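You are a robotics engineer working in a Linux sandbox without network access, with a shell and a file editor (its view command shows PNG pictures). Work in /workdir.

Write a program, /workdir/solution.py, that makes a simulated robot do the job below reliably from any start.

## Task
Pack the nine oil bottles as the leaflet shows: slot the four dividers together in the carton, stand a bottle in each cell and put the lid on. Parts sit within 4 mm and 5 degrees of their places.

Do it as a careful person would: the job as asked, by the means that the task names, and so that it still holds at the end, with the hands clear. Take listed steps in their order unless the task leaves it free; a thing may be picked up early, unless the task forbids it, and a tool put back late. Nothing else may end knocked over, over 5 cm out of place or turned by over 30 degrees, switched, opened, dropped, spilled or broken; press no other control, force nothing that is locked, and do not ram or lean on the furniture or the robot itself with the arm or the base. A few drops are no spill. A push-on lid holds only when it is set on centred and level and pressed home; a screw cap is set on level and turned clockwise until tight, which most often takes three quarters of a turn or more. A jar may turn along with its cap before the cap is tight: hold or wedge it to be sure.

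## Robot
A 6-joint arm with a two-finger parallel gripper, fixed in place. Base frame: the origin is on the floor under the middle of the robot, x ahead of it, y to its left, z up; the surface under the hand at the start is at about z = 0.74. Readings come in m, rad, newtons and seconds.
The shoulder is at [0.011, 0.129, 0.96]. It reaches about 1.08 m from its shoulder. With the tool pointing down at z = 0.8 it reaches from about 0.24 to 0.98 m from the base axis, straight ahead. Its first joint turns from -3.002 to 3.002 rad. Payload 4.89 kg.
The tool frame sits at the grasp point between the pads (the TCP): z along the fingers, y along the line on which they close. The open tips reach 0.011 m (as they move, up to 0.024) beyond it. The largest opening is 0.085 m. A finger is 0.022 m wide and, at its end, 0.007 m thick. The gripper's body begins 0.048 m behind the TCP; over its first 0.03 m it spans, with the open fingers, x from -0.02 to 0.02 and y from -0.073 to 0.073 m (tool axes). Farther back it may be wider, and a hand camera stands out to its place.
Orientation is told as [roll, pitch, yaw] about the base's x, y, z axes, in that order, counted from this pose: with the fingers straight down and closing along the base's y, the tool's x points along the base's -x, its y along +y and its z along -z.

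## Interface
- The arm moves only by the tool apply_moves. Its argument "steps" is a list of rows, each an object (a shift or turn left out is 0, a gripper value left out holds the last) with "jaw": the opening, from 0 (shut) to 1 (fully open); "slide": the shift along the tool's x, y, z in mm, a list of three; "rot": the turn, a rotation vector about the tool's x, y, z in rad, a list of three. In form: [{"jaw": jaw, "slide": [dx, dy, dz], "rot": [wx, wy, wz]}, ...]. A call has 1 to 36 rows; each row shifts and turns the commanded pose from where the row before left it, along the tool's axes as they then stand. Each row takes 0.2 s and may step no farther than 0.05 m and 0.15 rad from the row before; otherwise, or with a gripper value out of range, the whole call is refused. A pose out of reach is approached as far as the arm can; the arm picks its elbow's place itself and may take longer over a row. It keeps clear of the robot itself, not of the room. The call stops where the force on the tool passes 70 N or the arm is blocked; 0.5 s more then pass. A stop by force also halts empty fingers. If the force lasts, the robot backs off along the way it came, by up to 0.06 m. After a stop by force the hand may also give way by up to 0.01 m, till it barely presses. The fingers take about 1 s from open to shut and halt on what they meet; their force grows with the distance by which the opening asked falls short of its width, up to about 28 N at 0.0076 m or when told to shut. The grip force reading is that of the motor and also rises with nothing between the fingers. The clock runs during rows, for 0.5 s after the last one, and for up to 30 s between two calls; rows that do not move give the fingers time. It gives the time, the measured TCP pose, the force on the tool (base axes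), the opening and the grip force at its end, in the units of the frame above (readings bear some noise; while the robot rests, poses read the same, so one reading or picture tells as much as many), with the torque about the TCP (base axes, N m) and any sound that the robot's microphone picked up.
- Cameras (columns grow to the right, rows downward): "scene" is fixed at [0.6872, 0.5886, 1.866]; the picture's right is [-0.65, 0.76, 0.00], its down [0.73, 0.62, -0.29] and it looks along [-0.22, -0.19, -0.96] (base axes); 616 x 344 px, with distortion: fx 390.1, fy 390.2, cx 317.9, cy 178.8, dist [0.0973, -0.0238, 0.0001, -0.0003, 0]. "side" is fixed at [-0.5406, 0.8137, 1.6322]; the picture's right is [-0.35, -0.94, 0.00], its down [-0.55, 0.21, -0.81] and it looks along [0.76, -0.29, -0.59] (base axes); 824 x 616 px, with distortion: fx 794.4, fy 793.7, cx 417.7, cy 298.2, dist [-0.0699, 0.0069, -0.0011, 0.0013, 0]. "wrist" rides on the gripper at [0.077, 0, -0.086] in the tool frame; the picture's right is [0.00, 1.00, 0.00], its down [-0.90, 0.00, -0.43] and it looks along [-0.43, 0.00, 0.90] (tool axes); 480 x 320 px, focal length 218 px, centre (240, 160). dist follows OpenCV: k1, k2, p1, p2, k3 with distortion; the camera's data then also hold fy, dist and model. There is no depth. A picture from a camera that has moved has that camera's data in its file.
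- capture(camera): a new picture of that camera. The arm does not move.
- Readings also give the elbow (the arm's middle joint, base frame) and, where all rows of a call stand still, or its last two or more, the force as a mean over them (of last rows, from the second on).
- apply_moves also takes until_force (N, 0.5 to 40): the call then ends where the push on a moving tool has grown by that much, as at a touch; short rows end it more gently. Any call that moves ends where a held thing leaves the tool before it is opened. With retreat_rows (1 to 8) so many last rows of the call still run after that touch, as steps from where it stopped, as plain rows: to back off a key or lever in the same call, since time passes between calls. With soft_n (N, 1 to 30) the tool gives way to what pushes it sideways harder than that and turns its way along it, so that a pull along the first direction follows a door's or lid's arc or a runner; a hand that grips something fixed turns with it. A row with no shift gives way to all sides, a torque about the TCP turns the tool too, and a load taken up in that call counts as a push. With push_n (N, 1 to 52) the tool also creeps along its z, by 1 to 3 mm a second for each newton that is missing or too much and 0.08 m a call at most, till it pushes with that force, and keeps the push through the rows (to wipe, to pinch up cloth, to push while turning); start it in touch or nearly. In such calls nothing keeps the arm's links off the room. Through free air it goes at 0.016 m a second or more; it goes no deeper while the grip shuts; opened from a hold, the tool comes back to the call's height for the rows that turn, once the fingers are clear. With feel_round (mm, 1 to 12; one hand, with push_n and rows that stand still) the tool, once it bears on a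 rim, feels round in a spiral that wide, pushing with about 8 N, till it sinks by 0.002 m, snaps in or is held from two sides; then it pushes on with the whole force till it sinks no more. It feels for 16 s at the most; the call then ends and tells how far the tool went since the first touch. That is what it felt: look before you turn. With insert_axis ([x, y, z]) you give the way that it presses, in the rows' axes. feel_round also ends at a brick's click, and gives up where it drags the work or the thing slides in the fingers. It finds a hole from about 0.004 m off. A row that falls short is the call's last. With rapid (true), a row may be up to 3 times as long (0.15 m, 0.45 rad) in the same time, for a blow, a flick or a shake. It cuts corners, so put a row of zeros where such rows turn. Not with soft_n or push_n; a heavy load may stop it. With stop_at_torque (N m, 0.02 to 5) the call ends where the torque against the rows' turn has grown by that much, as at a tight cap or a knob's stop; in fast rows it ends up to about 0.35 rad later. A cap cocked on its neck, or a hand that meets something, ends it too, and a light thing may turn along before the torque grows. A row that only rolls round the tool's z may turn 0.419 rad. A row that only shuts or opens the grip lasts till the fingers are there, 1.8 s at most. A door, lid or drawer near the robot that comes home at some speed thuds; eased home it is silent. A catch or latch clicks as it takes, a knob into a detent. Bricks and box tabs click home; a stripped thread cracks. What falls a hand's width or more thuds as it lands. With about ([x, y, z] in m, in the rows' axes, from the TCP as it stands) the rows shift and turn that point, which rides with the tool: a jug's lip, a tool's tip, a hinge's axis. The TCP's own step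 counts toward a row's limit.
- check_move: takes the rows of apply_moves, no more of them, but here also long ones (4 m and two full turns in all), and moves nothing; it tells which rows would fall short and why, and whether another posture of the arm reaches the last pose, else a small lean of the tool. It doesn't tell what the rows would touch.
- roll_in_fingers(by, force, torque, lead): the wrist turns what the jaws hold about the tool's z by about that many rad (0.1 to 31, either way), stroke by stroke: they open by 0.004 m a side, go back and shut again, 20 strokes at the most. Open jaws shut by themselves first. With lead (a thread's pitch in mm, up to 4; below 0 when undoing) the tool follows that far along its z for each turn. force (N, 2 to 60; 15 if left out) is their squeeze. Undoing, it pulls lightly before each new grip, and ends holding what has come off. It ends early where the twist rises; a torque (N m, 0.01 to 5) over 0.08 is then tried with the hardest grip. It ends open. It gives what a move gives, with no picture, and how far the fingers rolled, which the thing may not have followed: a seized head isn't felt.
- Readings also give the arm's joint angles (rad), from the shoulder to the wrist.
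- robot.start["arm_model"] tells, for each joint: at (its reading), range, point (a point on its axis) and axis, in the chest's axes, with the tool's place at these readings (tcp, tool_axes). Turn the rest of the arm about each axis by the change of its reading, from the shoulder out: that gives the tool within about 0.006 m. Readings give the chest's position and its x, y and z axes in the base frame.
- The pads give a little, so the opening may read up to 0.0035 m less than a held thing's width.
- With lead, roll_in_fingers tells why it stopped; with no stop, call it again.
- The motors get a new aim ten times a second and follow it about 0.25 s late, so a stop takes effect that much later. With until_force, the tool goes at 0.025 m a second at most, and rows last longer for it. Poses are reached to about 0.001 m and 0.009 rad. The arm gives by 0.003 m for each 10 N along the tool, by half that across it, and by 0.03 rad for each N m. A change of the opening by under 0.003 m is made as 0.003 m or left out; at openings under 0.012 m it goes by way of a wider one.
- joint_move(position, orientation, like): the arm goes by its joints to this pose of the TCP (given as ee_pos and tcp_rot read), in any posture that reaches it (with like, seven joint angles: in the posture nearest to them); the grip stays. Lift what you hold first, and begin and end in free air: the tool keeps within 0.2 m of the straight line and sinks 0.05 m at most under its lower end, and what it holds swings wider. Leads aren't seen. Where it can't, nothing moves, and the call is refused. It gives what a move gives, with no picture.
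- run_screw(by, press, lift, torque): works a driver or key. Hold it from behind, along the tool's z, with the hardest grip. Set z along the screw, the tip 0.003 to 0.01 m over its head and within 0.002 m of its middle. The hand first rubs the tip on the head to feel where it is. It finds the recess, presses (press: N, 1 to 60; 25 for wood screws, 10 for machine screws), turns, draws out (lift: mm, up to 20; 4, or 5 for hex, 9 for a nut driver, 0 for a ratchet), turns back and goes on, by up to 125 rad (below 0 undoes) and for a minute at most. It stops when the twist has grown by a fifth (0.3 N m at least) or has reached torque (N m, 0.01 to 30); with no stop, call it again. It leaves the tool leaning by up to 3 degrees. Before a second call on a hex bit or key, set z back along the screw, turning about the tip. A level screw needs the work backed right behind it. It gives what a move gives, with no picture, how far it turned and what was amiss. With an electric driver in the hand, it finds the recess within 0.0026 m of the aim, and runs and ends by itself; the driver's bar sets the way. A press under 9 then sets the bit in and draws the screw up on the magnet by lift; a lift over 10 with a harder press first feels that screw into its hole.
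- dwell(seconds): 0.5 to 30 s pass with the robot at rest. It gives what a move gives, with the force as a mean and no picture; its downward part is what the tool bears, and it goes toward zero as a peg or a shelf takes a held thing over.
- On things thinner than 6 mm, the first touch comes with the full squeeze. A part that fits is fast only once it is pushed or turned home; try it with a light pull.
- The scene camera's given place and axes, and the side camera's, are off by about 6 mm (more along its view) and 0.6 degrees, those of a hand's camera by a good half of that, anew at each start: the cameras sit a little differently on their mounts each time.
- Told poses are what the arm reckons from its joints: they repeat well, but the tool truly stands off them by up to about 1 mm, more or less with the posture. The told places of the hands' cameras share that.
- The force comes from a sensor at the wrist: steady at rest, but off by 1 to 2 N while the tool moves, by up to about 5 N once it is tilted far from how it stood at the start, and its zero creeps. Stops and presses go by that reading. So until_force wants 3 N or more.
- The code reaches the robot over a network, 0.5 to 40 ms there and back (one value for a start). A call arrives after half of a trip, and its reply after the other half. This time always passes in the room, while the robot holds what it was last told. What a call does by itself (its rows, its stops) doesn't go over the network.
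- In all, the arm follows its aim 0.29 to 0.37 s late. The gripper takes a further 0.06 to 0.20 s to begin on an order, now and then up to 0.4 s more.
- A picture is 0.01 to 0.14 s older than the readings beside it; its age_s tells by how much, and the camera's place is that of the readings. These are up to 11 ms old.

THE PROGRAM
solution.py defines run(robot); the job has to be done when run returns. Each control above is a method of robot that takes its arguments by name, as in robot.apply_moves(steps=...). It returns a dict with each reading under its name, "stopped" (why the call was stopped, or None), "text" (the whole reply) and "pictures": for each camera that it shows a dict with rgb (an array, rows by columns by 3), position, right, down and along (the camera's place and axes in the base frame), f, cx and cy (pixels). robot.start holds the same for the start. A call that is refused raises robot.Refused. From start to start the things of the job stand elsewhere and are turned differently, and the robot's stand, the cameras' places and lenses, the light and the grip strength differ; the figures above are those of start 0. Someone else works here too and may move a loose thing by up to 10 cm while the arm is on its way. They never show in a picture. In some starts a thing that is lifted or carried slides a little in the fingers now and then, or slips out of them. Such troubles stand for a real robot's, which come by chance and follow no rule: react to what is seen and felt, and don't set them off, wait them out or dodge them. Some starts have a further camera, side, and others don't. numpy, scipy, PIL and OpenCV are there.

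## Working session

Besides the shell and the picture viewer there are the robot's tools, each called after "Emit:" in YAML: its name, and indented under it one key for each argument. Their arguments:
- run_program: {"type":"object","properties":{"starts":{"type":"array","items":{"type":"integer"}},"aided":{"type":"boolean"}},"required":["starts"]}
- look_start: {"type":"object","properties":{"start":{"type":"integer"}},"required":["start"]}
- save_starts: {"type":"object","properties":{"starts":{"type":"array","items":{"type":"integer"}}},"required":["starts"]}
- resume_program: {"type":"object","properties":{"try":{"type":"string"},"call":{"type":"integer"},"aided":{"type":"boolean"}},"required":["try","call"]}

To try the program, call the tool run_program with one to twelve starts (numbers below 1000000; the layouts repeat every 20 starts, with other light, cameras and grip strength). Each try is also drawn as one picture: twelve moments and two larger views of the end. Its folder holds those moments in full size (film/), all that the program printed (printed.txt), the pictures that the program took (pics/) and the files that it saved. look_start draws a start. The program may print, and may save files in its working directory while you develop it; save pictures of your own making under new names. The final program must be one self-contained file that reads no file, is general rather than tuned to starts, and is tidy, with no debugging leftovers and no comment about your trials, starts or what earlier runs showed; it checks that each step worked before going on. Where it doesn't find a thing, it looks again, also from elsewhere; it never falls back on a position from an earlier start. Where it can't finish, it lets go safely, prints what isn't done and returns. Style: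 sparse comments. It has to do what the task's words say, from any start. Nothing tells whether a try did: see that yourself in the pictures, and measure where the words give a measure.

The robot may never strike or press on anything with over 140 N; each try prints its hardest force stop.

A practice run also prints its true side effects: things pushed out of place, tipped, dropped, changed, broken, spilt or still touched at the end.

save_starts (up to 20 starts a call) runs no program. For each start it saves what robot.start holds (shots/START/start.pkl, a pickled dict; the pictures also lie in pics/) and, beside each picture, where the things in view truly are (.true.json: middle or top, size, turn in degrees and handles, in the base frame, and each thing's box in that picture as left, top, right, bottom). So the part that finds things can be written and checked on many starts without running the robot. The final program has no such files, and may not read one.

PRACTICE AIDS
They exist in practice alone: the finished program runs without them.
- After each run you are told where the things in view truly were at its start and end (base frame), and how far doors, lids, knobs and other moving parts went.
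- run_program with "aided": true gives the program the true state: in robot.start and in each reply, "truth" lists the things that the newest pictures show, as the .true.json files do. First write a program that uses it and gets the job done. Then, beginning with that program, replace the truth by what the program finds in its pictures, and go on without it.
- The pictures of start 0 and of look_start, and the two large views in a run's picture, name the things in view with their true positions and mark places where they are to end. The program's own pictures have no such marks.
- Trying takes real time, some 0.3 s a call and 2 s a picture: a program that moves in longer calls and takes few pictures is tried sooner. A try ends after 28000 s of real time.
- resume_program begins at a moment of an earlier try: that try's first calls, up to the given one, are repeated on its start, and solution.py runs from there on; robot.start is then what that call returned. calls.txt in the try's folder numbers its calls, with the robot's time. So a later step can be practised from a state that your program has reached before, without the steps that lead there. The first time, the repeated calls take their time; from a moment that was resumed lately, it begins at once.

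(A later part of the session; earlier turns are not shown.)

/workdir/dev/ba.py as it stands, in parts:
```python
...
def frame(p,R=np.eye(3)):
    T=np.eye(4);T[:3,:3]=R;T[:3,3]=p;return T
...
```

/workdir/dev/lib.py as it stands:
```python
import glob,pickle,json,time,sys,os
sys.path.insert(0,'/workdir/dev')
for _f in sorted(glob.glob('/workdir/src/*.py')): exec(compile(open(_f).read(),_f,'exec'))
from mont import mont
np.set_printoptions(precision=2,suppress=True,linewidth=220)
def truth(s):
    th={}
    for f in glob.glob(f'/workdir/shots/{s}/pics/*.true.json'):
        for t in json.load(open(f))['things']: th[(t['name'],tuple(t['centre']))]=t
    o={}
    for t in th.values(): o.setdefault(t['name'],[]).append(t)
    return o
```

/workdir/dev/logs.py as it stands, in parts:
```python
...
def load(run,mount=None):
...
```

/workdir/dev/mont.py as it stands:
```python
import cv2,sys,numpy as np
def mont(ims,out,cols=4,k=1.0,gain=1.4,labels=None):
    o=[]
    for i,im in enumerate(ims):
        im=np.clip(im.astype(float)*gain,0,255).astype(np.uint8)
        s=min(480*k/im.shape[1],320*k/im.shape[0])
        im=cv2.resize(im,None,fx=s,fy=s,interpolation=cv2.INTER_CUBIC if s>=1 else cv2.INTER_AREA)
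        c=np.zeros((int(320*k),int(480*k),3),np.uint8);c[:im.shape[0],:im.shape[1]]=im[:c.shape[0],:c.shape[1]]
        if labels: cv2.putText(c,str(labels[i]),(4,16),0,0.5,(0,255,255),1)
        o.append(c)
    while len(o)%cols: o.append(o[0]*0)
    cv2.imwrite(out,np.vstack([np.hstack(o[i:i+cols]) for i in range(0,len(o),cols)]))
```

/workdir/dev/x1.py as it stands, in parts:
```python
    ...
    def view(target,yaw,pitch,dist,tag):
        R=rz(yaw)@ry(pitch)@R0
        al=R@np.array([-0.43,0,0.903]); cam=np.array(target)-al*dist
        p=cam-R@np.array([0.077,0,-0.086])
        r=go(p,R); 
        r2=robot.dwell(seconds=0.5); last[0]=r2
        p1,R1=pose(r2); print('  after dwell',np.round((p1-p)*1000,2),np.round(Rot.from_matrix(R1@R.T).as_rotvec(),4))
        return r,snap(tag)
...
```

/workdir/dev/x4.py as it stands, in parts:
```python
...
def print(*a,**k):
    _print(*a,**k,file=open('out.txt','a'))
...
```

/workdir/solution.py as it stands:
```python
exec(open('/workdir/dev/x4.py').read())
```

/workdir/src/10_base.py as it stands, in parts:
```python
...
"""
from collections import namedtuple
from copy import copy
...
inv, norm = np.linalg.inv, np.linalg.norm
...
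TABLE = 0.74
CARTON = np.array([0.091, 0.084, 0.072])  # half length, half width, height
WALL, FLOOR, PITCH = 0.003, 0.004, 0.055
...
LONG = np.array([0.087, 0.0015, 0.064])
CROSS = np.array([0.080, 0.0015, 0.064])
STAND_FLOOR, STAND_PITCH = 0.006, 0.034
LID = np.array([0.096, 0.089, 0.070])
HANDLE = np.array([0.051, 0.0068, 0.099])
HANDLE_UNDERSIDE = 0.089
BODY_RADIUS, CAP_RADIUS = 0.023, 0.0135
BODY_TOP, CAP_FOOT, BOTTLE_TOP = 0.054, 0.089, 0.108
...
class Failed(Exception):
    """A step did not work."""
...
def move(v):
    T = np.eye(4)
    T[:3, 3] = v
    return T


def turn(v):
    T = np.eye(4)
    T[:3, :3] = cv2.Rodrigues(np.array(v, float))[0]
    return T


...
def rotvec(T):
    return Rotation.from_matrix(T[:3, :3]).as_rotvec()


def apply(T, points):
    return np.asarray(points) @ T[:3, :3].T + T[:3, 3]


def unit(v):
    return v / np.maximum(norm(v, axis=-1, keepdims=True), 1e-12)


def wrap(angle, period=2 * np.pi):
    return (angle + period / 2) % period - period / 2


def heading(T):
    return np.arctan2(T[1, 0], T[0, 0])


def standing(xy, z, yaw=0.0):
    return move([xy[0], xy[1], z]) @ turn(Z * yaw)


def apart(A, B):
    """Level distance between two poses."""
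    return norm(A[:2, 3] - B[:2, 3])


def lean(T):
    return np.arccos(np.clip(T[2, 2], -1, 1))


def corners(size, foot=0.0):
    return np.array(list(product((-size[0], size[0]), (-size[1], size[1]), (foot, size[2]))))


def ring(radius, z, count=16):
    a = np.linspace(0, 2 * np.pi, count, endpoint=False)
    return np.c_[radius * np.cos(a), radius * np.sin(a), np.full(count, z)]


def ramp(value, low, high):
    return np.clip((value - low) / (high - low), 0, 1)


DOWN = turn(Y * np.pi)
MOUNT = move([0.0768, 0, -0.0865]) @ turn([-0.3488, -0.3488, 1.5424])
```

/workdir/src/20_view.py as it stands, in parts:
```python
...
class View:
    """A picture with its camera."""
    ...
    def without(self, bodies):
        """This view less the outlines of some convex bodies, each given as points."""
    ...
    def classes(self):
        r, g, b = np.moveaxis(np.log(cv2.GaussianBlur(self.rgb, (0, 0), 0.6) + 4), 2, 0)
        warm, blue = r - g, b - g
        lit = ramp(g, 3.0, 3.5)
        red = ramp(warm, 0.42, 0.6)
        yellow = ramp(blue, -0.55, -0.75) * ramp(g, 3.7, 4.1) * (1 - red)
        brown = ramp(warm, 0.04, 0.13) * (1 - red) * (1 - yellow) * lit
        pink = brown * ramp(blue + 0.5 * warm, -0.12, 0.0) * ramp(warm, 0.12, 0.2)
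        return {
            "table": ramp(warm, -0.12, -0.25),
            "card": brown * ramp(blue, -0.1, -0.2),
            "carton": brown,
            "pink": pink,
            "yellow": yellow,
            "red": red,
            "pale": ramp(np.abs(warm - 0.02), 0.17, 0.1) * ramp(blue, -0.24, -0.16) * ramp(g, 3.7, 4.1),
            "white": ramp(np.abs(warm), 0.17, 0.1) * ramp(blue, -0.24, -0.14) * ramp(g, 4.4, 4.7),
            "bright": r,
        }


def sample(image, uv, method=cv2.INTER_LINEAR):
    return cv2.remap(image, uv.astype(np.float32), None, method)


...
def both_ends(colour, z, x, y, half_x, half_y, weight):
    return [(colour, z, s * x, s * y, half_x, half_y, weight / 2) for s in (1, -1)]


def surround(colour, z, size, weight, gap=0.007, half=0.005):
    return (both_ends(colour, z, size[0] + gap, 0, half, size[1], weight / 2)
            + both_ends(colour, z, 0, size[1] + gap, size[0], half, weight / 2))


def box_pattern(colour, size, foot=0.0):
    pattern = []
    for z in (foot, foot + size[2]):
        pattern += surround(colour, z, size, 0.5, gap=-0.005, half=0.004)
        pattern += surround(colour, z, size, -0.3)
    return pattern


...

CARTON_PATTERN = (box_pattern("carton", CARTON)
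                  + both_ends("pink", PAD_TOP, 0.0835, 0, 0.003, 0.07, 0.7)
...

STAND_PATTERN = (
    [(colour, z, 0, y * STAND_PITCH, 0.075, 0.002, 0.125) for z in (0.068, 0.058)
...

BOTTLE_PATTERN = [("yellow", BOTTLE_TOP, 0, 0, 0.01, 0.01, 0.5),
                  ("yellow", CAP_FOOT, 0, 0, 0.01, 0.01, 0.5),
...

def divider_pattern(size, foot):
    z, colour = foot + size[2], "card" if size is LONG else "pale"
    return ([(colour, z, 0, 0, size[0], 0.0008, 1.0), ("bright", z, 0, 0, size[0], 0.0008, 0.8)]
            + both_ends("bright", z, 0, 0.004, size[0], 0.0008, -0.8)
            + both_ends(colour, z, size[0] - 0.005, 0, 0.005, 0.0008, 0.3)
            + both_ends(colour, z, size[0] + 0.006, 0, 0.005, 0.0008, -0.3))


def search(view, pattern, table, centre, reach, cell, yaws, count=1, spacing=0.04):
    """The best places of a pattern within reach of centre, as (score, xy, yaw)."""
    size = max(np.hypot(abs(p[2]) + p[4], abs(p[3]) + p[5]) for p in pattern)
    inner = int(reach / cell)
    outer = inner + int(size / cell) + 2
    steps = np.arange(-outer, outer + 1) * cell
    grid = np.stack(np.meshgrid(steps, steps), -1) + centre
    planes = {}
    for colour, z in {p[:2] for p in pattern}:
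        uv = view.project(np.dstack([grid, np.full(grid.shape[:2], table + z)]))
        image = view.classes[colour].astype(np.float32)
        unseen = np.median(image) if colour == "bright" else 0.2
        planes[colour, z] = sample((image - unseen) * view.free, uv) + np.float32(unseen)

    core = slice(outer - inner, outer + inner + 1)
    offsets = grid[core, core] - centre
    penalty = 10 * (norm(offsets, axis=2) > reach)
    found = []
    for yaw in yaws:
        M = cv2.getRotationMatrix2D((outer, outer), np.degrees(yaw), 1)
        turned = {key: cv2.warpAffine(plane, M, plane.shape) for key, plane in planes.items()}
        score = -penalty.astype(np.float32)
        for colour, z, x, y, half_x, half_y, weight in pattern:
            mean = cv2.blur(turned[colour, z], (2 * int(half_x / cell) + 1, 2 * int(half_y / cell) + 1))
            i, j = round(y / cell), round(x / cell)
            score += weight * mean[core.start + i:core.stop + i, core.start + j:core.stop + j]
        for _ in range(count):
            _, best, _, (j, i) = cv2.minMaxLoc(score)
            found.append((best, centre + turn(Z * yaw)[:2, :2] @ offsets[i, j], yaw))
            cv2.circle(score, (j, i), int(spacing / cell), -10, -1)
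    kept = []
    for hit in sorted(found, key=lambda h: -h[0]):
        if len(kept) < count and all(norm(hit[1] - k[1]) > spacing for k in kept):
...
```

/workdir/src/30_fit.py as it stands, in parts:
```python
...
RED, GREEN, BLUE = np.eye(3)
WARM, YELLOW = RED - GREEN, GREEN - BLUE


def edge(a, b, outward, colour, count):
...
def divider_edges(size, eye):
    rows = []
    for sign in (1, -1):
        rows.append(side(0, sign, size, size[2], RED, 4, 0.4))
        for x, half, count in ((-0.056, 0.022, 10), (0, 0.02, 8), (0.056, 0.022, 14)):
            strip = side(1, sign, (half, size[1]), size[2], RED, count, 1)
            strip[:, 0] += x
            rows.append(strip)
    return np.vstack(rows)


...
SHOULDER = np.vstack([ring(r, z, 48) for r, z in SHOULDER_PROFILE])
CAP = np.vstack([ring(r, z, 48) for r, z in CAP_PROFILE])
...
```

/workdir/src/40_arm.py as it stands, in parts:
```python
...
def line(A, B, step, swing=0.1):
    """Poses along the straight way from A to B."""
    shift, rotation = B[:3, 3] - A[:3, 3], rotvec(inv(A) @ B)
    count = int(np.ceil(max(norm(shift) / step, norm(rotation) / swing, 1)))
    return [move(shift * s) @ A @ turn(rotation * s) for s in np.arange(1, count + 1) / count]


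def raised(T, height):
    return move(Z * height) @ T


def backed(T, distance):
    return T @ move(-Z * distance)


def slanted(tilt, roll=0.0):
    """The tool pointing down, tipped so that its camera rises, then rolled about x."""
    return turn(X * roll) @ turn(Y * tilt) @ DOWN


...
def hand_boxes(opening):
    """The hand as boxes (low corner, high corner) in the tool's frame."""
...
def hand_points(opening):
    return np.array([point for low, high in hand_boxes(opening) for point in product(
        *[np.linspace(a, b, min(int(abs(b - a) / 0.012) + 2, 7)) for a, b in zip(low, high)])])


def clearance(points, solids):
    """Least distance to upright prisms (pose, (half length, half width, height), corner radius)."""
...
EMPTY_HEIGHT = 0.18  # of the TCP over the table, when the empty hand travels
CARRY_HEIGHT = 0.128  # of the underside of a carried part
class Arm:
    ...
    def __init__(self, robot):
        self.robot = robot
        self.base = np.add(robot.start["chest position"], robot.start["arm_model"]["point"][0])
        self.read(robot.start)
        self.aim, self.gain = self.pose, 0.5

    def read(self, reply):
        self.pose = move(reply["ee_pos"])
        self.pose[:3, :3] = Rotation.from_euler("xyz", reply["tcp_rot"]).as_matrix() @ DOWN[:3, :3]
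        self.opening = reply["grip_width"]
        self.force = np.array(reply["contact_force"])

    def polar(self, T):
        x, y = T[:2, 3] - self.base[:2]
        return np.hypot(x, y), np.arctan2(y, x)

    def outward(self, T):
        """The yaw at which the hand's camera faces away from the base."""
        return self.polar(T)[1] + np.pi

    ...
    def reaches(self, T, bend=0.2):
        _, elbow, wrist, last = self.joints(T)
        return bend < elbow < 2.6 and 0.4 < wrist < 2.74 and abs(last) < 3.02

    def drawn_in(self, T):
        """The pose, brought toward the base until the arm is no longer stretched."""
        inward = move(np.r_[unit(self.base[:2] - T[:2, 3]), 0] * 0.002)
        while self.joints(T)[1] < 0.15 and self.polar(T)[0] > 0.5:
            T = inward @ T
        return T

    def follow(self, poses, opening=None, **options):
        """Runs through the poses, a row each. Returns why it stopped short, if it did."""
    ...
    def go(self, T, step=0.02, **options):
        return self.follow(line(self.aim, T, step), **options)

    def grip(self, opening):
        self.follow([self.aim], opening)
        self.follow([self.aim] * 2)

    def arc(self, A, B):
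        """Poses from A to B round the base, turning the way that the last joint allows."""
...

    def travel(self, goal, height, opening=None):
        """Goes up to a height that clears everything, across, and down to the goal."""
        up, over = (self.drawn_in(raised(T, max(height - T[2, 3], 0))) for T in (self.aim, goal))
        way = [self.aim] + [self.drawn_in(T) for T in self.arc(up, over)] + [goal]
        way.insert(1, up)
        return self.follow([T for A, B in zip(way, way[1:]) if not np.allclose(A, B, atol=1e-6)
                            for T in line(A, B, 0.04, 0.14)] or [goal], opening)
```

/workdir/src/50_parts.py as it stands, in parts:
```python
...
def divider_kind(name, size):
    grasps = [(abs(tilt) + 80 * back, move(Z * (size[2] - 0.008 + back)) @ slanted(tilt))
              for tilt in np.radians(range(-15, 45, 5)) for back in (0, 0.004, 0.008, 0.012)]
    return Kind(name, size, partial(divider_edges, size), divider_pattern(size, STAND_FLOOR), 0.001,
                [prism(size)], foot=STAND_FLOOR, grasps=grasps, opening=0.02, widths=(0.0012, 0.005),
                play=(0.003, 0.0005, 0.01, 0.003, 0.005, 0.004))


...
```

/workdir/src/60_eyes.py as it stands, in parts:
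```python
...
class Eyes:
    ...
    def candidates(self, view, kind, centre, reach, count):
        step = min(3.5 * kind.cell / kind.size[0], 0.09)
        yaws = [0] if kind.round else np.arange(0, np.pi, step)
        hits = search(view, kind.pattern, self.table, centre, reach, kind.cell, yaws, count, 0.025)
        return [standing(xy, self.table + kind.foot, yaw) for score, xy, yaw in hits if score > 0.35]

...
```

View /workdir/v/a.png

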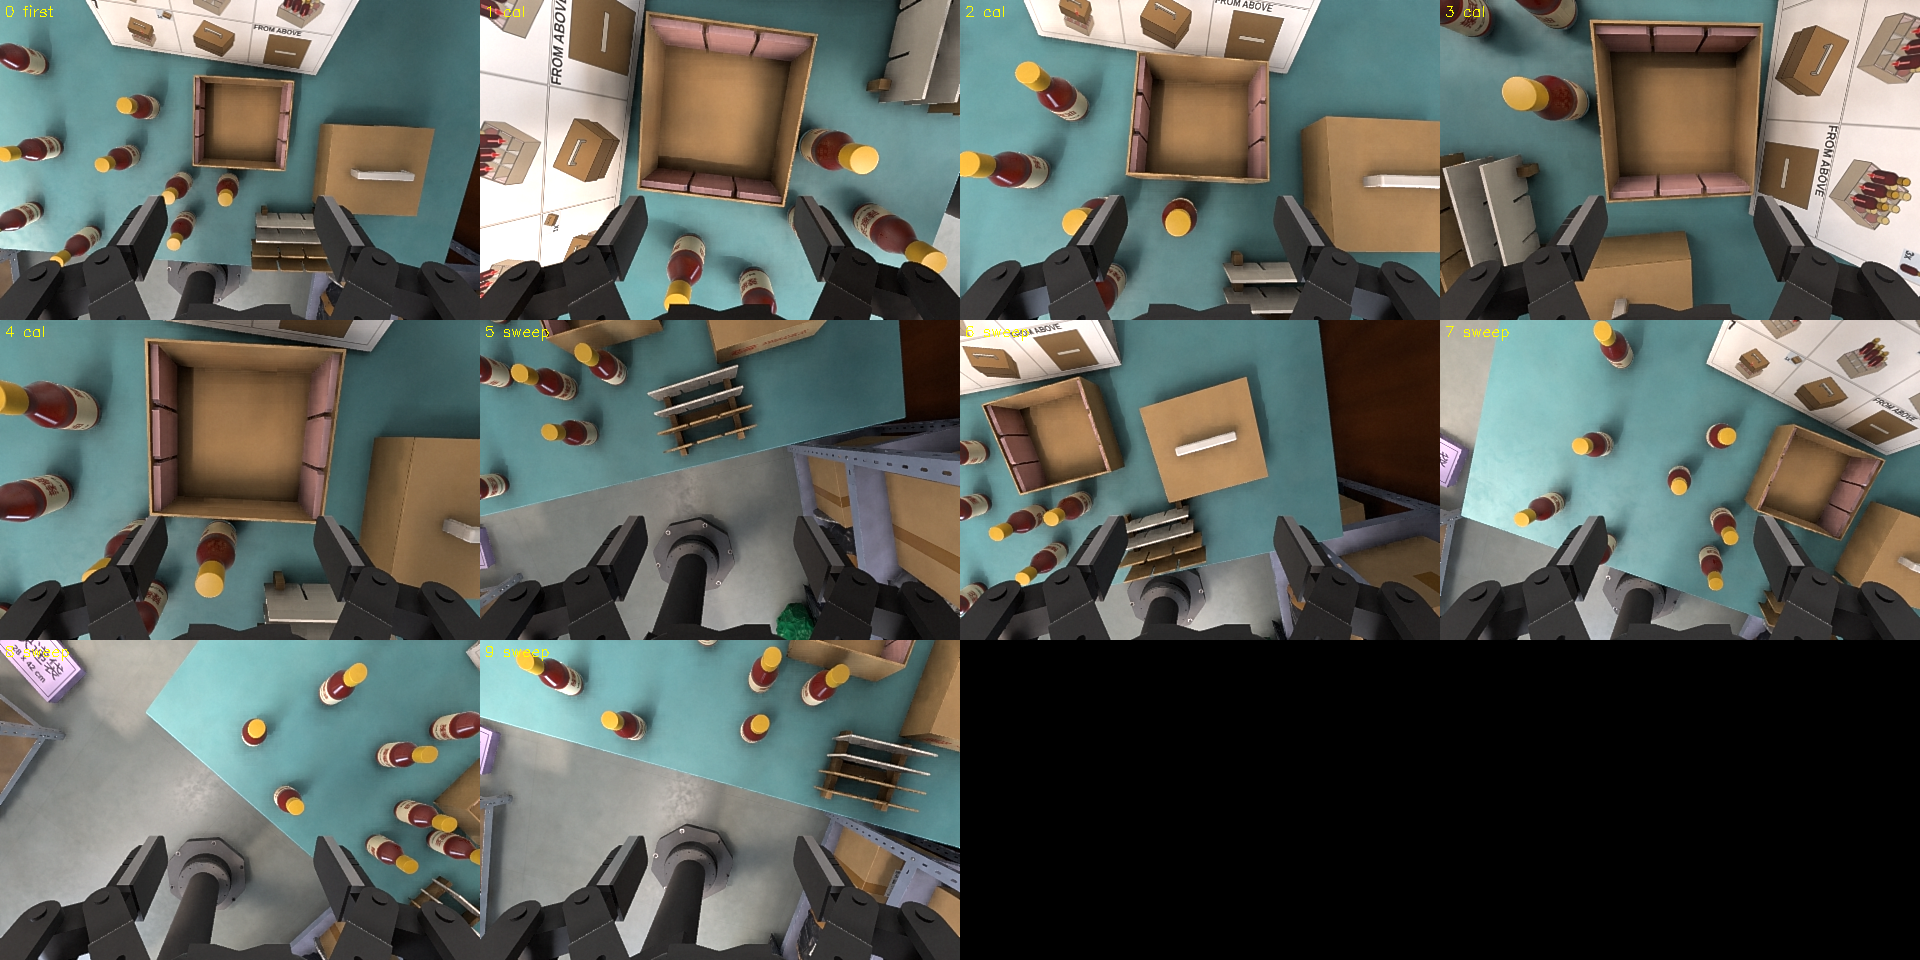

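```bash
cd /workdir/dev && cat > t7.py <<'E'
from logs import *
K={'long divider':LONG_KIND,'cross divider':CROSS_KIND,'oil bottle':BOTTLE_KIND,'carton lid':LID_KIND}
sel=sys.argv[1].split(',')
for run in sorted(glob.glob('/workdir/runs/011_*')):
    run=os.path.basename(run); M=pickle.load(open(f'/workdir/runs/{run}/mount.pkl','rb')); vs=load(run,M); E=Eyes(None,None); E.mount=M
    allt={}
    for v in vs:
        for t in v.truth: allt[(t['name'],tuple(t['centre']))]=t
    print(run)
    for n,k in K.items():
        if n.split()[0] not in sel: continue
        ts=[t for t in allt.values() if t['name']==n]; out=[]; t0=time.time(); got=np.zeros(len(ts),int)
        for v in vs:
            if v.tag=='cal': continue
            c=v.pose[:2,3]+v.pose[:2,2]*(.8-v.pose[2,3])/v.pose[2,2]; s=''
            for g in E.candidates(v,k,c,.36,12 if k.round else 3):
                pose=standing(g[:2,3],g[2,3],heading(g)); spread = np.multiply(ON_TABLE, (1, 1, 1, 1, 1, not k.round))
                f=max([fit([v], k.edges, pose, spread, w) for w in ((3, 1.5), (9, 5, 3, 1.5))],key=lambda f:f.support)
                d=[norm(f.pose[:2,3]-t['centre'][:2]) for t in ts]; i=np.argmin(d)
                if d[i]<.008 and f.support>=.5: got[i]+=1
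                if (d[i]<.008 and not (k.round and f.support>.5 and d[i]<.003)) or (d[i]>=.008 and f.support>.25): s+=' %s%.0f/%.2f'%('' if d[i]<.008 else 'X',d[i]*1000,f.support)
            out.append(s)
        print('  ',n,got,'%.1fs'%(time.time()-t0),'|'.join(out))
E
python t7.py oil,carton; python - <<'E'
from lib import *
for r in ('010_start35','011_start35'):
    m=inv(MOUNT)@pickle.load(open(f'/workdir/runs/{r}/mount.pkl','rb')); print(m[:3,3]*1000,rotvec(m)*1000)
E
```

```text
011_start21
   oil bottle [3 3 3 2 2 2 4 1 2] 0.6s |||||
   carton lid [2] 1.6s  1/0.89 X15/0.37|| 1/1.00|||
011_start23
   oil bottle [3 3 5 4 5 2 2 1 2] 0.5s |||||
   carton lid [2] 1.5s  0/0.97 X23/0.34|| 1/1.00|||
011_start24
   oil bottle [3 3 3 3 3 3 2 2 2] 0.6s |||||
   carton lid [1] 1.5s  X328/0.41 X320/0.41|| 0/1.00 X8/0.46|||
011_start26
   oil bottle [3 2 4 3 4 3 3 3 3] 0.6s |||||
   carton lid [1] 1.6s || 1/0.74||| X325/0.44
011_start31
   oil bottle [3 4 3 2 4 3 3 1 2] 0.6s |||||
   carton lid [2] 1.5s  0/0.71 X33/0.33|| 0/0.97||| X338/0.27
011_start32
   oil bottle [4 3 1 3 2 4 3 2 2] 0.6s | X15/0.29||||
   carton lid [3] 1.6s  0/0.87 0/0.87|| 1/1.00|||
011_start35
   oil bottle [4 3 3 2 1 4 4 4 3] 0.6s |||||
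   carton lid [1] 1.5s  X433/0.41|| 1/1.00||| X425/0.40
011_start38
   oil bottle [2 4 2 3 3 4 5 3 2] 0.6s |||||
   carton lid [1] 1.4s || 1/0.99|||
[ 1.42 -0.21  0.05] [ 4.56 -1.52  2.09]
[ 0.72 -0.8   0.33] [3.19 0.87 2.43]
```

```bash
cd /workdir/dev && sed -i 's/    return Kind(name, size, partial(divider_edges, size), divider_pattern(size, STAND_FLOOR), 0.001,/    return Kind(name, size, partial(divider_edges, size), divider_pattern(size, STAND_FLOOR), 0.0015,/' ../src/50_parts.py && python t7.py long,cross
```

```text
011_start21
   long divider [0 2] 3.8s  X248/0.58 X283/0.50 X365/0.50| 1/1.00 X15/0.52 X31/0.36| 1/1.00 X283/0.58 X362/0.50| X345/1.00 X307/0.56|| X16/0.76 X231/0.98 X336/1.00
   cross divider [3 3] 3.2s  1/1.00 X381/1.00 X544/0.49| 1/1.00 1/1.00 X24/0.48| 1/1.00 1/1.00 X392/0.54| X420/0.52 X392/0.46 X438/0.78| X592/0.55 X484/0.45| X33/1.00 2/1.00 X19/1.00
011_start23
   long divider [1 2] 3.5s  X373/0.50 1/1.00 X302/0.51| 1/1.00 X24/0.47 3/1.00| X224/1.00 X309/0.58 X374/0.76| X373/0.60 X240/0.56|| X18/0.97 X59/0.48 X9/0.48
   cross divider [2 1] 3.3s  X315/0.49 X508/0.31 X326/0.51| 0/0.95 0/1.00 X362/0.31| X297/0.88 2/1.00 X302/0.48| X449/0.65 X398/0.60 X417/0.65| X533/0.37| X26/0.48 X9/0.91 1/0.48
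011_start24
   long divider [0 1] 3.6s  3/0.54 X337/0.51| X274/0.97| X330/0.92 X200/0.57 X257/0.50| X356/0.70 X272/0.48| X379/0.57| X290/0.88
   cross divider [2 2] 3.2s  1/1.00 1/0.54 X537/0.82|| 1/1.00 0/1.00 X24/0.44| X406/0.48 X377/0.45| X753/0.33| X649/0.78 X616/0.25
011_start26
   long divider [0 3] 3.6s  X319/0.50 X200/0.58 1/1.00| 0/0.91 X23/0.53 X191/0.41| 3/1.00 X376/0.50| X378/0.57 X345/1.00| X344/0.57| X21/0.91 X344/0.59 X13/0.95
   cross divider [3 3] 3.1s  0/1.00 1/1.00 X30/0.50| 0/0.89 1/1.00 X24/0.47| 1/1.00 0/1.00 X26/0.47| X396/0.50 X409/0.49 X424/0.50| X572/0.54 X474/1.00 X548/0.88| X33/0.95 X36/0.96 X55/0.49
011_start31
   long divider [0 1] 3.4s  X323/0.58 X319/0.49| 1/1.00 X12/0.88 X145/0.66| X271/0.57 X323/0.72 X238/0.50| X520/0.57||
   cross divider [1 1] 2.9s  X370/0.52 X33/0.87 X519/0.98| X17/0.62 0/1.00 1/1.00| X363/0.91 X500/0.49 X377/0.74| X672/0.54 X559/1.00 X430/0.87| X772/0.36| X638/0.37 X608/0.29
011_start32
   long divider [1 2] 3.2s  X350/0.69 X459/1.00| 2/0.76 X28/0.52 1/1.00| X466/0.87 0/1.00 X281/0.43| X468/0.60 X349/0.58 X464/1.00|| X64/0.47 X348/0.53 X63/0.47
   cross divider [2 2] 2.7s  X351/0.74 X550/0.70 X373/0.91| 0/0.95 1/1.00 X20/0.49| 0/1.00 1/1.00 X22/1.00| X383/0.65 X469/0.31| X718/0.44 X716/0.38| X609/0.87 X560/0.34
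011_start35
   long divider [0 3] 3.0s  X367/0.92 1/1.00 X312/0.50| 2/1.00 X31/0.51 X313/0.87| X311/0.55 1/1.00 X374/0.47| X417/0.48| X406/0.40| X311/0.59 X48/0.75 X368/0.52
   cross divider [2 2] 2.9s  X23/0.81 X18/0.78 X460/0.36| 1/1.00 1/1.00 X19/0.49| 1/1.00 1/1.00| X360/0.89 X517/1.00 X626/0.52|| X514/0.79 X596/0.89 X564/0.47
011_start38
   long divider [1 0] 3.6s  X518/0.51 X444/1.00| 1/0.50 2/0.54| X127/0.50 X513/0.96| X525/0.73|| X451/0.65 X460/0.45
   cross divider [1 2] 3.1s  X368/0.52 X521/0.51 X402/1.00| 1/1.00 0/0.62 X26/0.38| 0/0.90 X350/0.94 X490/0.49| X553/0.54 X469/0.46| X838/0.32| X708/0.62 X679/0.38
```

```bash
cd /workdir/dev && python - <<'E'
p='/workdir/src/20_view.py'; s=open(p).read()
s=s.replace('''            "bright": r,
''','''            "ridge": ramp(cv2.morphologyEx(r, cv2.MORPH_TOPHAT, np.ones((9, 9))), 0.1, 0.5) * lit,
''')
a=s.index('STAND_PATTERN = ('); b=s.index('BOTTLE_PATTERN =')
s=s[:a]+s[b:]
a=s.index('def divider_pattern'); b=s.index('def search')
s=s[:a]+'''def divider_pattern(size, y=0.0, weight=1.0):
    z, length = STAND_FLOOR + size[2], size[0]
    patches = [("ridge", z, 0, y, length, 0, 0.8),
               ("card" if size is LONG else "pale", z, 0, y, length, 0.002, 0.3)]
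    for s in (1, -1):
        patches += [("ridge", z, 0, y + s * 0.006, length, 0, -0.4),
                    ("ridge", z, s * (length - 0.006), y, 0.005, 0, 0.1),
                    ("ridge", z, s * (length + 0.007), y, 0.005, 0, -0.1)]
    return [(*patch[:6], patch[6] * weight) for patch in patches]


'''+s[b:]
s=s.replace('''        image = view.classes[colour].astype(np.float32)
        unseen = np.median(image) if colour == "bright" else 0.2
        planes[colour, z] = sample((image - unseen) * view.free, uv) + np.float32(unseen)
''','''        planes[colour, z] = sample(((view.classes[colour] - 0.2) * view.free).astype(np.float32), uv) + 0.2
''')
s=s.replace('''        score = -penalty.astype(np.float32)
        for colour, z, x, y, half_x, half_y, weight in pattern:
            mean = cv2.blur(turned[colour, z], (2 * int(half_x / cell) + 1, 2 * int(half_y / cell) + 1))
''','''        means = cache(lambda key, *half: cv2.blur(turned[key], [2 * int(h / cell) + 1 for h in half]))
        score = -penalty.astype(np.float32)
        for colour, z, x, y, half_x, half_y, weight in pattern:
            mean = means((colour, z), half_x, half_y)
''')
open(p,'w').write(s)
p='/workdir/src/50_parts.py'; s=open(p).read()
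s=s.replace('divider_pattern(size, STAND_FLOOR)','divider_pattern(size)')
open(p,'w').write(s)
E
cat > t8.py <<'E'
from logs import *
SL=[LONG,LONG,CROSS,CROSS]
for run in sorted(glob.glob('/workdir/runs/011_*')):
    run=os.path.basename(run); M=pickle.load(open(f'/workdir/runs/{run}/mount.pkl','rb')); vs=load(run,M)
    allt={}
    for v in vs:
        for t in v.truth: allt[(t['name'],tuple(t['centre']))]=t
    L=np.mean([t['centre'][:2] for t in allt.values() if t['name']=='long divider'],0); Cr=np.mean([t['centre'][:2] for t in allt.values() if t['name']=='cross divider'],0)
    c0=(L+Cr)/2; y0=np.arctan2(*(Cr-L)[::-1])-np.pi/2
    pat=[p for j,sz in enumerate(SL) for p in divider_pattern(sz,(j-1.5)*STAND_PITCH,.25)]
    t0=time.time(); out=[]
    for v in vs:
        if v.tag=='cal': continue
        c=v.pose[:2,3]+v.pose[:2,2]*(.8-v.pose[2,3])/v.pose[2,2]
        h=search(v,pat,.74,c,.36,.002,np.arange(0,2*np.pi,.035),2,.02)
        out.append(' '.join('%.2f(%.0f,%.0f)'%(s,norm(xy-c0)*1000,np.degrees(wrap(y-y0))) if norm(xy-c0)<.015 else 'x%.2f'%s for s,xy,y in h))
    print(run,'%.1f'%(time.time()-t0),' | '.join(out))
print([t for t in allt.values() if 'stand' in t['name']])
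E
python t8.py
```

```text
011_start21 9.4 0.52(1,1) x0.45 | 0.91(2,1) x0.68 | 0.85(2,1) x0.63 | x0.36 x0.34 | x0.27 x0.24 | 0.82(2,1) x0.74
011_start23 9.2 0.60(1,1) x0.55 | 0.89(2,1) x0.67 | 0.70(3,1) x0.60 | x0.34 x0.32 | x0.23 x0.21 | 0.84(3,-1) x0.74
011_start24 10.2 0.87(1,1) x0.63 | 0.59(7,1) x0.53 | 0.96(0,1) x0.70 | x0.32 x0.28 | x0.24 x0.24 | x0.35 x0.31
011_start26 11.8 0.75(2,1) x0.58 | 0.89(2,1) x0.65 | 0.82(0,1) x0.59 | x0.33 x0.30 | x0.26 x0.26 | x0.83 x0.73
011_start31 9.3 x0.44 x0.38 | 0.88(1,-0) x0.72 | 0.50(2,-0) x0.44 | x0.25 x0.25 | x0.24 x0.23 | x0.30 x0.27
011_start32 10.1 x0.37 x0.37 | 0.90(1,-0) x0.65 | 0.85(1,-0) x0.64 | x0.30 x0.30 | x0.24 x0.23 | x0.58 x0.47
011_start35 9.9 0.79(1,-0) x0.69 | 0.93(1,-0) x0.67 | 0.73(1,2) x0.58 | x0.30 x0.29 | x0.27 x0.25 | x0.52 x0.46
011_start38 8.7 x0.38 x0.33 | 0.95(1,-0) x0.78 | 0.53(2,-0) x0.47 | x0.24 x0.24 | x0.24 x0.24 | x0.30 x0.28
[{'name': 'divider stand', 'centre': [0.866, 0.098, 0.752], 'size': [0.132, 0.136, 0.024], 'yaw': -51.0, 'tilt': 0, 'foot_top_z': [0.74, 0.764]}]
```

```bash
cd /workdir && cat > src/50_parts.py <<'E'


# ---------------------------------------------------------------- the parts

@dataclass(eq=False)
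class Kind:
    name: str
    size: np.ndarray
    edges: object  # edge model
    solids: list  # for clearance, in the part's frame
    pattern: list = ()  # colour pattern
    round: bool = False
    grasps: list = ()  # (cost, tool pose in the part's frame)
    opening: float = 0.026
    widths: tuple = (0, 0)  # what the jaws may read when they hold it
    play: tuple = ()  # how it may shift in the fingers
    lift: float = 0.125  # how far straight up it must be able to go
    entry: list = ()  # (pose relative to its seat, length of the rows that lead there)
    push: float = 5.0  # N, at which it has met something


@dataclass(eq=False)
class Part:
    kind: Kind
    pose: np.ndarray


def prism(size, at=(0, 0, 0), radius=0.0):
    return move(at), np.array(size), radius


def straight_entry(*stages):
    return [(move(Z * z), step) for z, step in stages]


def divider_entry(size):
    """One low corner goes in first and finds the wall; then the divider is levelled and lowered."""
    rim, corner = CARTON[2] - FLOOR, X * size[0]
    stages = [(-0.003, 0.008, 0.07, 0.005), (-0.003, -0.007, 0.07, 0.002), (0.002, -0.007, 0.07, 0.002),
              (0.002, -0.008, 0, 0.0015), (0, -0.012, 0, 0.002)]
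    return ([(move(corner + (x, 0, rim + z)) @ turn(Y * tilt) @ move(-corner), step) for x, z, tilt, step in stages]
            + straight_entry((0.04, 0.004), (0.026, 0.002), (0.008, 0.004), (-0.012, 0.002)))


def divider_kind(name, size):
    grasps = [(abs(tilt - 0.15) + 80 * back, move(Z * (size[2] - 0.008 + back)) @ slanted(tilt))
              for tilt in np.radians(range(-15, 45, 5)) for back in (0, 0.004, 0.008, 0.012)]
    return Kind(name, size, partial(divider_edges, size), [prism(size)], grasps=grasps, opening=0.02,
                widths=(0.0012, 0.005), play=(0.003, 0.0005, 0.01, 0.003, 0.005, 0.004),
                lift=0.09, entry=divider_entry(size), push=15)


def handle_grasps(opening):
    """Square grips of the bar and, for a lid that is out of their reach, grips across its corners."""
    grasps = []
    for tilt, roll in product(np.radians(range(0, 45, 5)), np.radians((0, 22, -22, 30, -30, 37, -37, 44, -44))):
        G = move(Z * (HANDLE[2] + HANDLE_UNDERSIDE) / 2) @ slanted(tilt, roll)
        back = (LID[2] + 0.0025 - apply(G, hand_points(opening))[:, 2].min()) / -G[2, 2]
        grasps.append((2 + 100 * back if roll else abs(tilt - 0.3), backed(G, back)))
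    return grasps


CARTON_KIND = Kind(
    "carton", CARTON, carton_edges,
    [prism((0.005, CARTON[1], CARTON[2]), (s * (CARTON[0] - 0.005), 0, 0)) for s in (1, -1)]
    + [prism((CARTON[0], WALL / 2, CARTON[2]), (0, s * (CARTON[1] - WALL / 2), 0)) for s in (1, -1)],
    CARTON_PATTERN, widths=(0.0012, 0.013), lift=0.06)
LONG_KIND = divider_kind("long divider", LONG)
CROSS_KIND = divider_kind("cross divider", CROSS)
BOTTLE_KIND = Kind(
    "bottle", np.array([BODY_RADIUS, BODY_RADIUS, BOTTLE_TOP]), bottle_edges,
    [prism((0, 0, 0.066), radius=BODY_RADIUS), prism((0, 0, BOTTLE_TOP), radius=CAP_RADIUS)],
    BOTTLE_PATTERN, round=True,
    grasps=[(abs(tilt - 0.33), backed(move(Z * 0.099) @ slanted(tilt), 0.006))
            for tilt in np.radians(range(0, 55, 5))],
    opening=0.043, widths=(0.023, 0.03), play=(0.003, 0.0007, 0.01, 0.006, 0.04, 0),
    entry=straight_entry((0.076, 0.005), (0.058, 0.0025), (0.008, 0.005), (-0.012, 0.002)))
LID_KIND = Kind(
    "lid", LID, lid_edges, [prism(LID), prism(HANDLE)], LID_PATTERN, grasps=handle_grasps(0.026),
    widths=(0.008, 0.02), play=(0.003, 0.003, 0.005, 0.06, 0.06, 0.01),
    entry=straight_entry((0.072, 0.005), (0.008, 0.003), (-0.012, 0.002)), push=8)
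DIVIDER_KINDS = (LONG_KIND, CROSS_KIND)

Step = namedtuple("Step", "kind seat")  # the seat is given in the carton's frame
DIVIDER_STEPS = ([Step(LONG_KIND, standing((0, s * PITCH / 2), FLOOR)) for s in (1, -1)]
                 + [Step(CROSS_KIND, standing((s * PITCH / 2, 0), FLOOR, np.pi / 2)) for s in (1, -1)])
BOTTLE_STEPS = [Step(BOTTLE_KIND, standing(xy, FLOOR)) for xy in product((-PITCH, 0, PITCH), repeat=2)]
LID_STEP = Step(LID_KIND, move(Z * (FLOOR + BOTTLE_TOP + WALL + 0.001 - LID[2])))


def solids_of(parts):
    return [(part.pose @ T, size, radius) for part in parts for T, size, radius in part.kind.solids]


def bodies_of(parts):
    """Convex point sets that cover some parts in a picture."""
    bodies = []
    for part in parts:
        if part.kind.round:
            bodies += [apply(part.pose, CAP), apply(part.pose, np.r_[SHOULDER, ring(BODY_RADIUS, 0.02)])]
        else:
            bodies += [apply(pose, corners(size)) for pose, size, _ in solids_of([part])]
    return bodies


def turned_like(pose, like, kind):
    """Of the poses that look the same, the one that is turned most like another."""
    spin = heading(inv(pose) @ like)
    return pose @ turn(Z * (spin if kind.round else spin - wrap(spin, np.pi)))
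E
python - <<'E'
p='/workdir/src/50_parts.py'; s=open(p).read()
s=s.replace('''Step = namedtuple("Step", "kind seat")  # the seat is given in the carton's frame
''','''# A step is a part with its pose in the carton's frame.
''').replace('Step(','Part(')
open(p,'w').write(s)
p='/workdir/src/20_view.py'; s=open(p).read()
a=s.index('def box_pattern'); b=s.index('CARTON_PATTERN =')
s=s[:a]+'''def box_pattern(colour, size):
    pattern = []
    for z in (0, size[2]):
        pattern += surround(colour, z, size, 0.5, gap=-0.005, half=0.004)
        pattern += surround(colour, z, size, -0.3)
    return pattern


LID_PATTERN = (box_pattern("card", LID)
               + both_ends("card", LID[2], 0, 0.055, 0.08, 0.025, 0.4)
               + [("white", HANDLE[2], 0, 0, 0.047, 0.004, 0.6)])

'''+s[b:]
a=s.index('def divider_pattern'); b=s.index('def search')
s=s[:a]+'''def stand_pattern(sizes):
    """The top edges of dividers that stand side by side, the first one at the origin."""
    patches = []
    for slot, size in enumerate(sizes):
        y, z, length = slot * STAND_PITCH, STAND_FLOOR + size[2], size[0]
        patches += [("ridge", z, 0, y, length, 0, 0.8),
                    ("card" if size is LONG else "pale", z, 0, y, length, 0.002, 0.3)]
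        for s in (1, -1):
            patches += [("ridge", z, 0, y + s * 0.006, length, 0, -0.4),
                        ("ridge", z, s * (length - 0.006), y, 0.005, 0, 0.1),
                        ("ridge", z, s * (length + 0.007), y, 0.005, 0, -0.1)]
    return [(*patch[:6], patch[6] / len(sizes)) for patch in patches]


'''+s[b:]
open(p,'w').write(s)
p='/workdir/src/30_fit.py'; s=open(p).read()
s=s.replace("strip = side(1, sign, (half, size[1]), size[2], RED, count, 1)","strip = side(1, sign, (half, size[1] + GLARE), size[2], RED, count, 1)")
s=s.replace("WARM, YELLOW = RED - GREEN, GREEN - BLUE\n","WARM, YELLOW = RED - GREEN, GREEN - BLUE\nGLARE = 0.00009  # by which a bright strip looks wider on each side\n")
open(p,'w').write(s)
p='/workdir/src/40_arm.py'; s=open(p).read()
s=s.replace('''        self.aim, self.gain = self.pose, 0.5

    def read''','''        self.aim, self.gain = self.pose, 0.5
        self.safe_height = TABLE + EMPTY_HEIGHT

    def read''')
s=s.replace('''    def travel(self, goal, height, opening=None):
        """Goes up to a height that clears everything, across, and down to the goal."""
        up, over = (self.drawn_in(raised(T, max(height - T[2, 3], 0))) for T in (self.aim, goal))
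        way = [self.aim] + [self.drawn_in(T) for T in self.arc(up, over)] + [goal]
        way.insert(1, up)
        return self.follow([T for A, B in zip(way, way[1:]) if not np.allclose(A, B, atol=1e-6)
                            for T in line(A, B, 0.04, 0.14)] or [goal], opening)''','''    def travel(self, goal, opening=None):
        """Goes to a goal in free air; unless it is close by, at a height that clears everything."""
        if norm(goal[:3, 3] - self.aim[:3, 3]) < 0.01 and norm(rotvec(inv(self.aim) @ goal)) < 0.12:
            way = [self.aim, goal]
        else:
            up, over = (self.drawn_in(raised(T, max(self.safe_height - T[2, 3], 0))) for T in (self.aim, goal))
            way = [self.aim, up] + [self.drawn_in(T) for T in self.arc(up, over)] + [goal]
        poses = [T for A, B in zip(way, way[1:]) if not np.allclose(A, B) for T in line(A, B, 0.04, 0.14)]
        stop = self.follow(poses or [goal], opening)
        if stop:
            raise Failed(f"the arm stopped on its way: {stop}")''')
open(p,'w').write(s)
E
cat > src/60_eyes.py <<'E'


# ---------------------------------------------------------------- looking

ON_TABLE = (0.01, 0.01, 0.0006, 0, 0, 0.1)
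SURE, LIKELY = 0.55, 0.3  # support asked of a new sighting, and of a part that is where it was


class Eyes:
    def __init__(self, robot, arm):
        self.robot, self.arm = robot, arm
        self.mount, self.table = MOUNT, TABLE

    def snap(self):
        """A picture of the hand's camera at rest, less the fingers."""
        self.arm.follow([self.arm.aim])
        view = View(self.robot.capture(camera="wrist")["pictures"]["wrist"])
        tool = view.pose @ inv(MOUNT)
        tool[:3, 3] = self.arm.pose[:3, 3]
        view.pose = tool @ self.mount
        view.free[-15:] = 0
        fingers = [list(product(*zip(*box))) for box in hand_boxes(self.arm.opening)[4:]]
        return view.without([apply(tool, points) for points in fingers])

    def tool(self, view):
        return view.pose @ inv(self.mount)

    def look_at(self, xy, distance, spin=0.2, slope=0.0):
        """Goes where the hand's camera sees a place clear of the fingers, and takes a picture."""
        target = standing(xy, self.table + 0.06)
        ahead = distance * unit(np.array([0, -0.2, 1]))
        for slope in np.arange(slope, 0.9, 0.05):
            T = turn(Z * self.arm.polar(target)[1]) @ turn(-Y * slope) @ turn(Z * (np.pi + spin)) @ slanted(0.25)
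            T = move(target[:3, 3] - apply(T @ MOUNT, ahead)) @ T
            T = raised(T, max(self.arm.safe_height - T[2, 3], 0))
            if self.arm.reaches(T, 0.3):
                break
        self.arm.travel(self.arm.drawn_in(T))
        return self.snap()

    def confirm(self, view, kind, pose, need=LIKELY):
        """The exact pose of a standing part that is about where it is thought to be, or None."""
        pose = standing(pose[:2, 3], pose[2, 3], heading(pose))
        spread = np.multiply(ON_TABLE, (1, 1, 1, 1, 1, not kind.round))
        fits = [fit([view], kind.edges, pose, spread, windows) for windows in ((3, 1.5), (9, 5, 3, 1.5))]
        best = max(fits, key=lambda f: f.support)
        return best.pose if best.support >= need else None

    def candidates(self, view, kind, centre, reach, count):
        cell, yaws = (0.002, [0]) if kind.round else (0.003, np.arange(0, np.pi, 0.09))
        hits = search(view, kind.pattern, self.table, centre, reach, cell, yaws, count, 0.025)
        return [standing(xy, self.table, yaw) for score, xy, yaw in hits if score > 0.35]

    def recognise(self, view, kind, centre, reach, count=3):
        """Poses of all standing parts of a kind within reach of a place."""
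        poses = []
        for guess in self.candidates(view, kind, centre, reach, count):
            pose = self.confirm(view, kind, guess, SURE)
            if pose is not None and all(apart(pose, other) > 0.02 for other in poses):
                poses.append(pose)
        return poses

    def stand(self, view, kinds, centre, reach):
        """How well some dividers show in their stand, and those dividers."""
        pattern = stand_pattern([kind.size for kind in kinds])
        (score, xy, yaw), = search(view, pattern, self.table, centre, reach, 0.002, np.arange(0, 2 * np.pi, 0.035))
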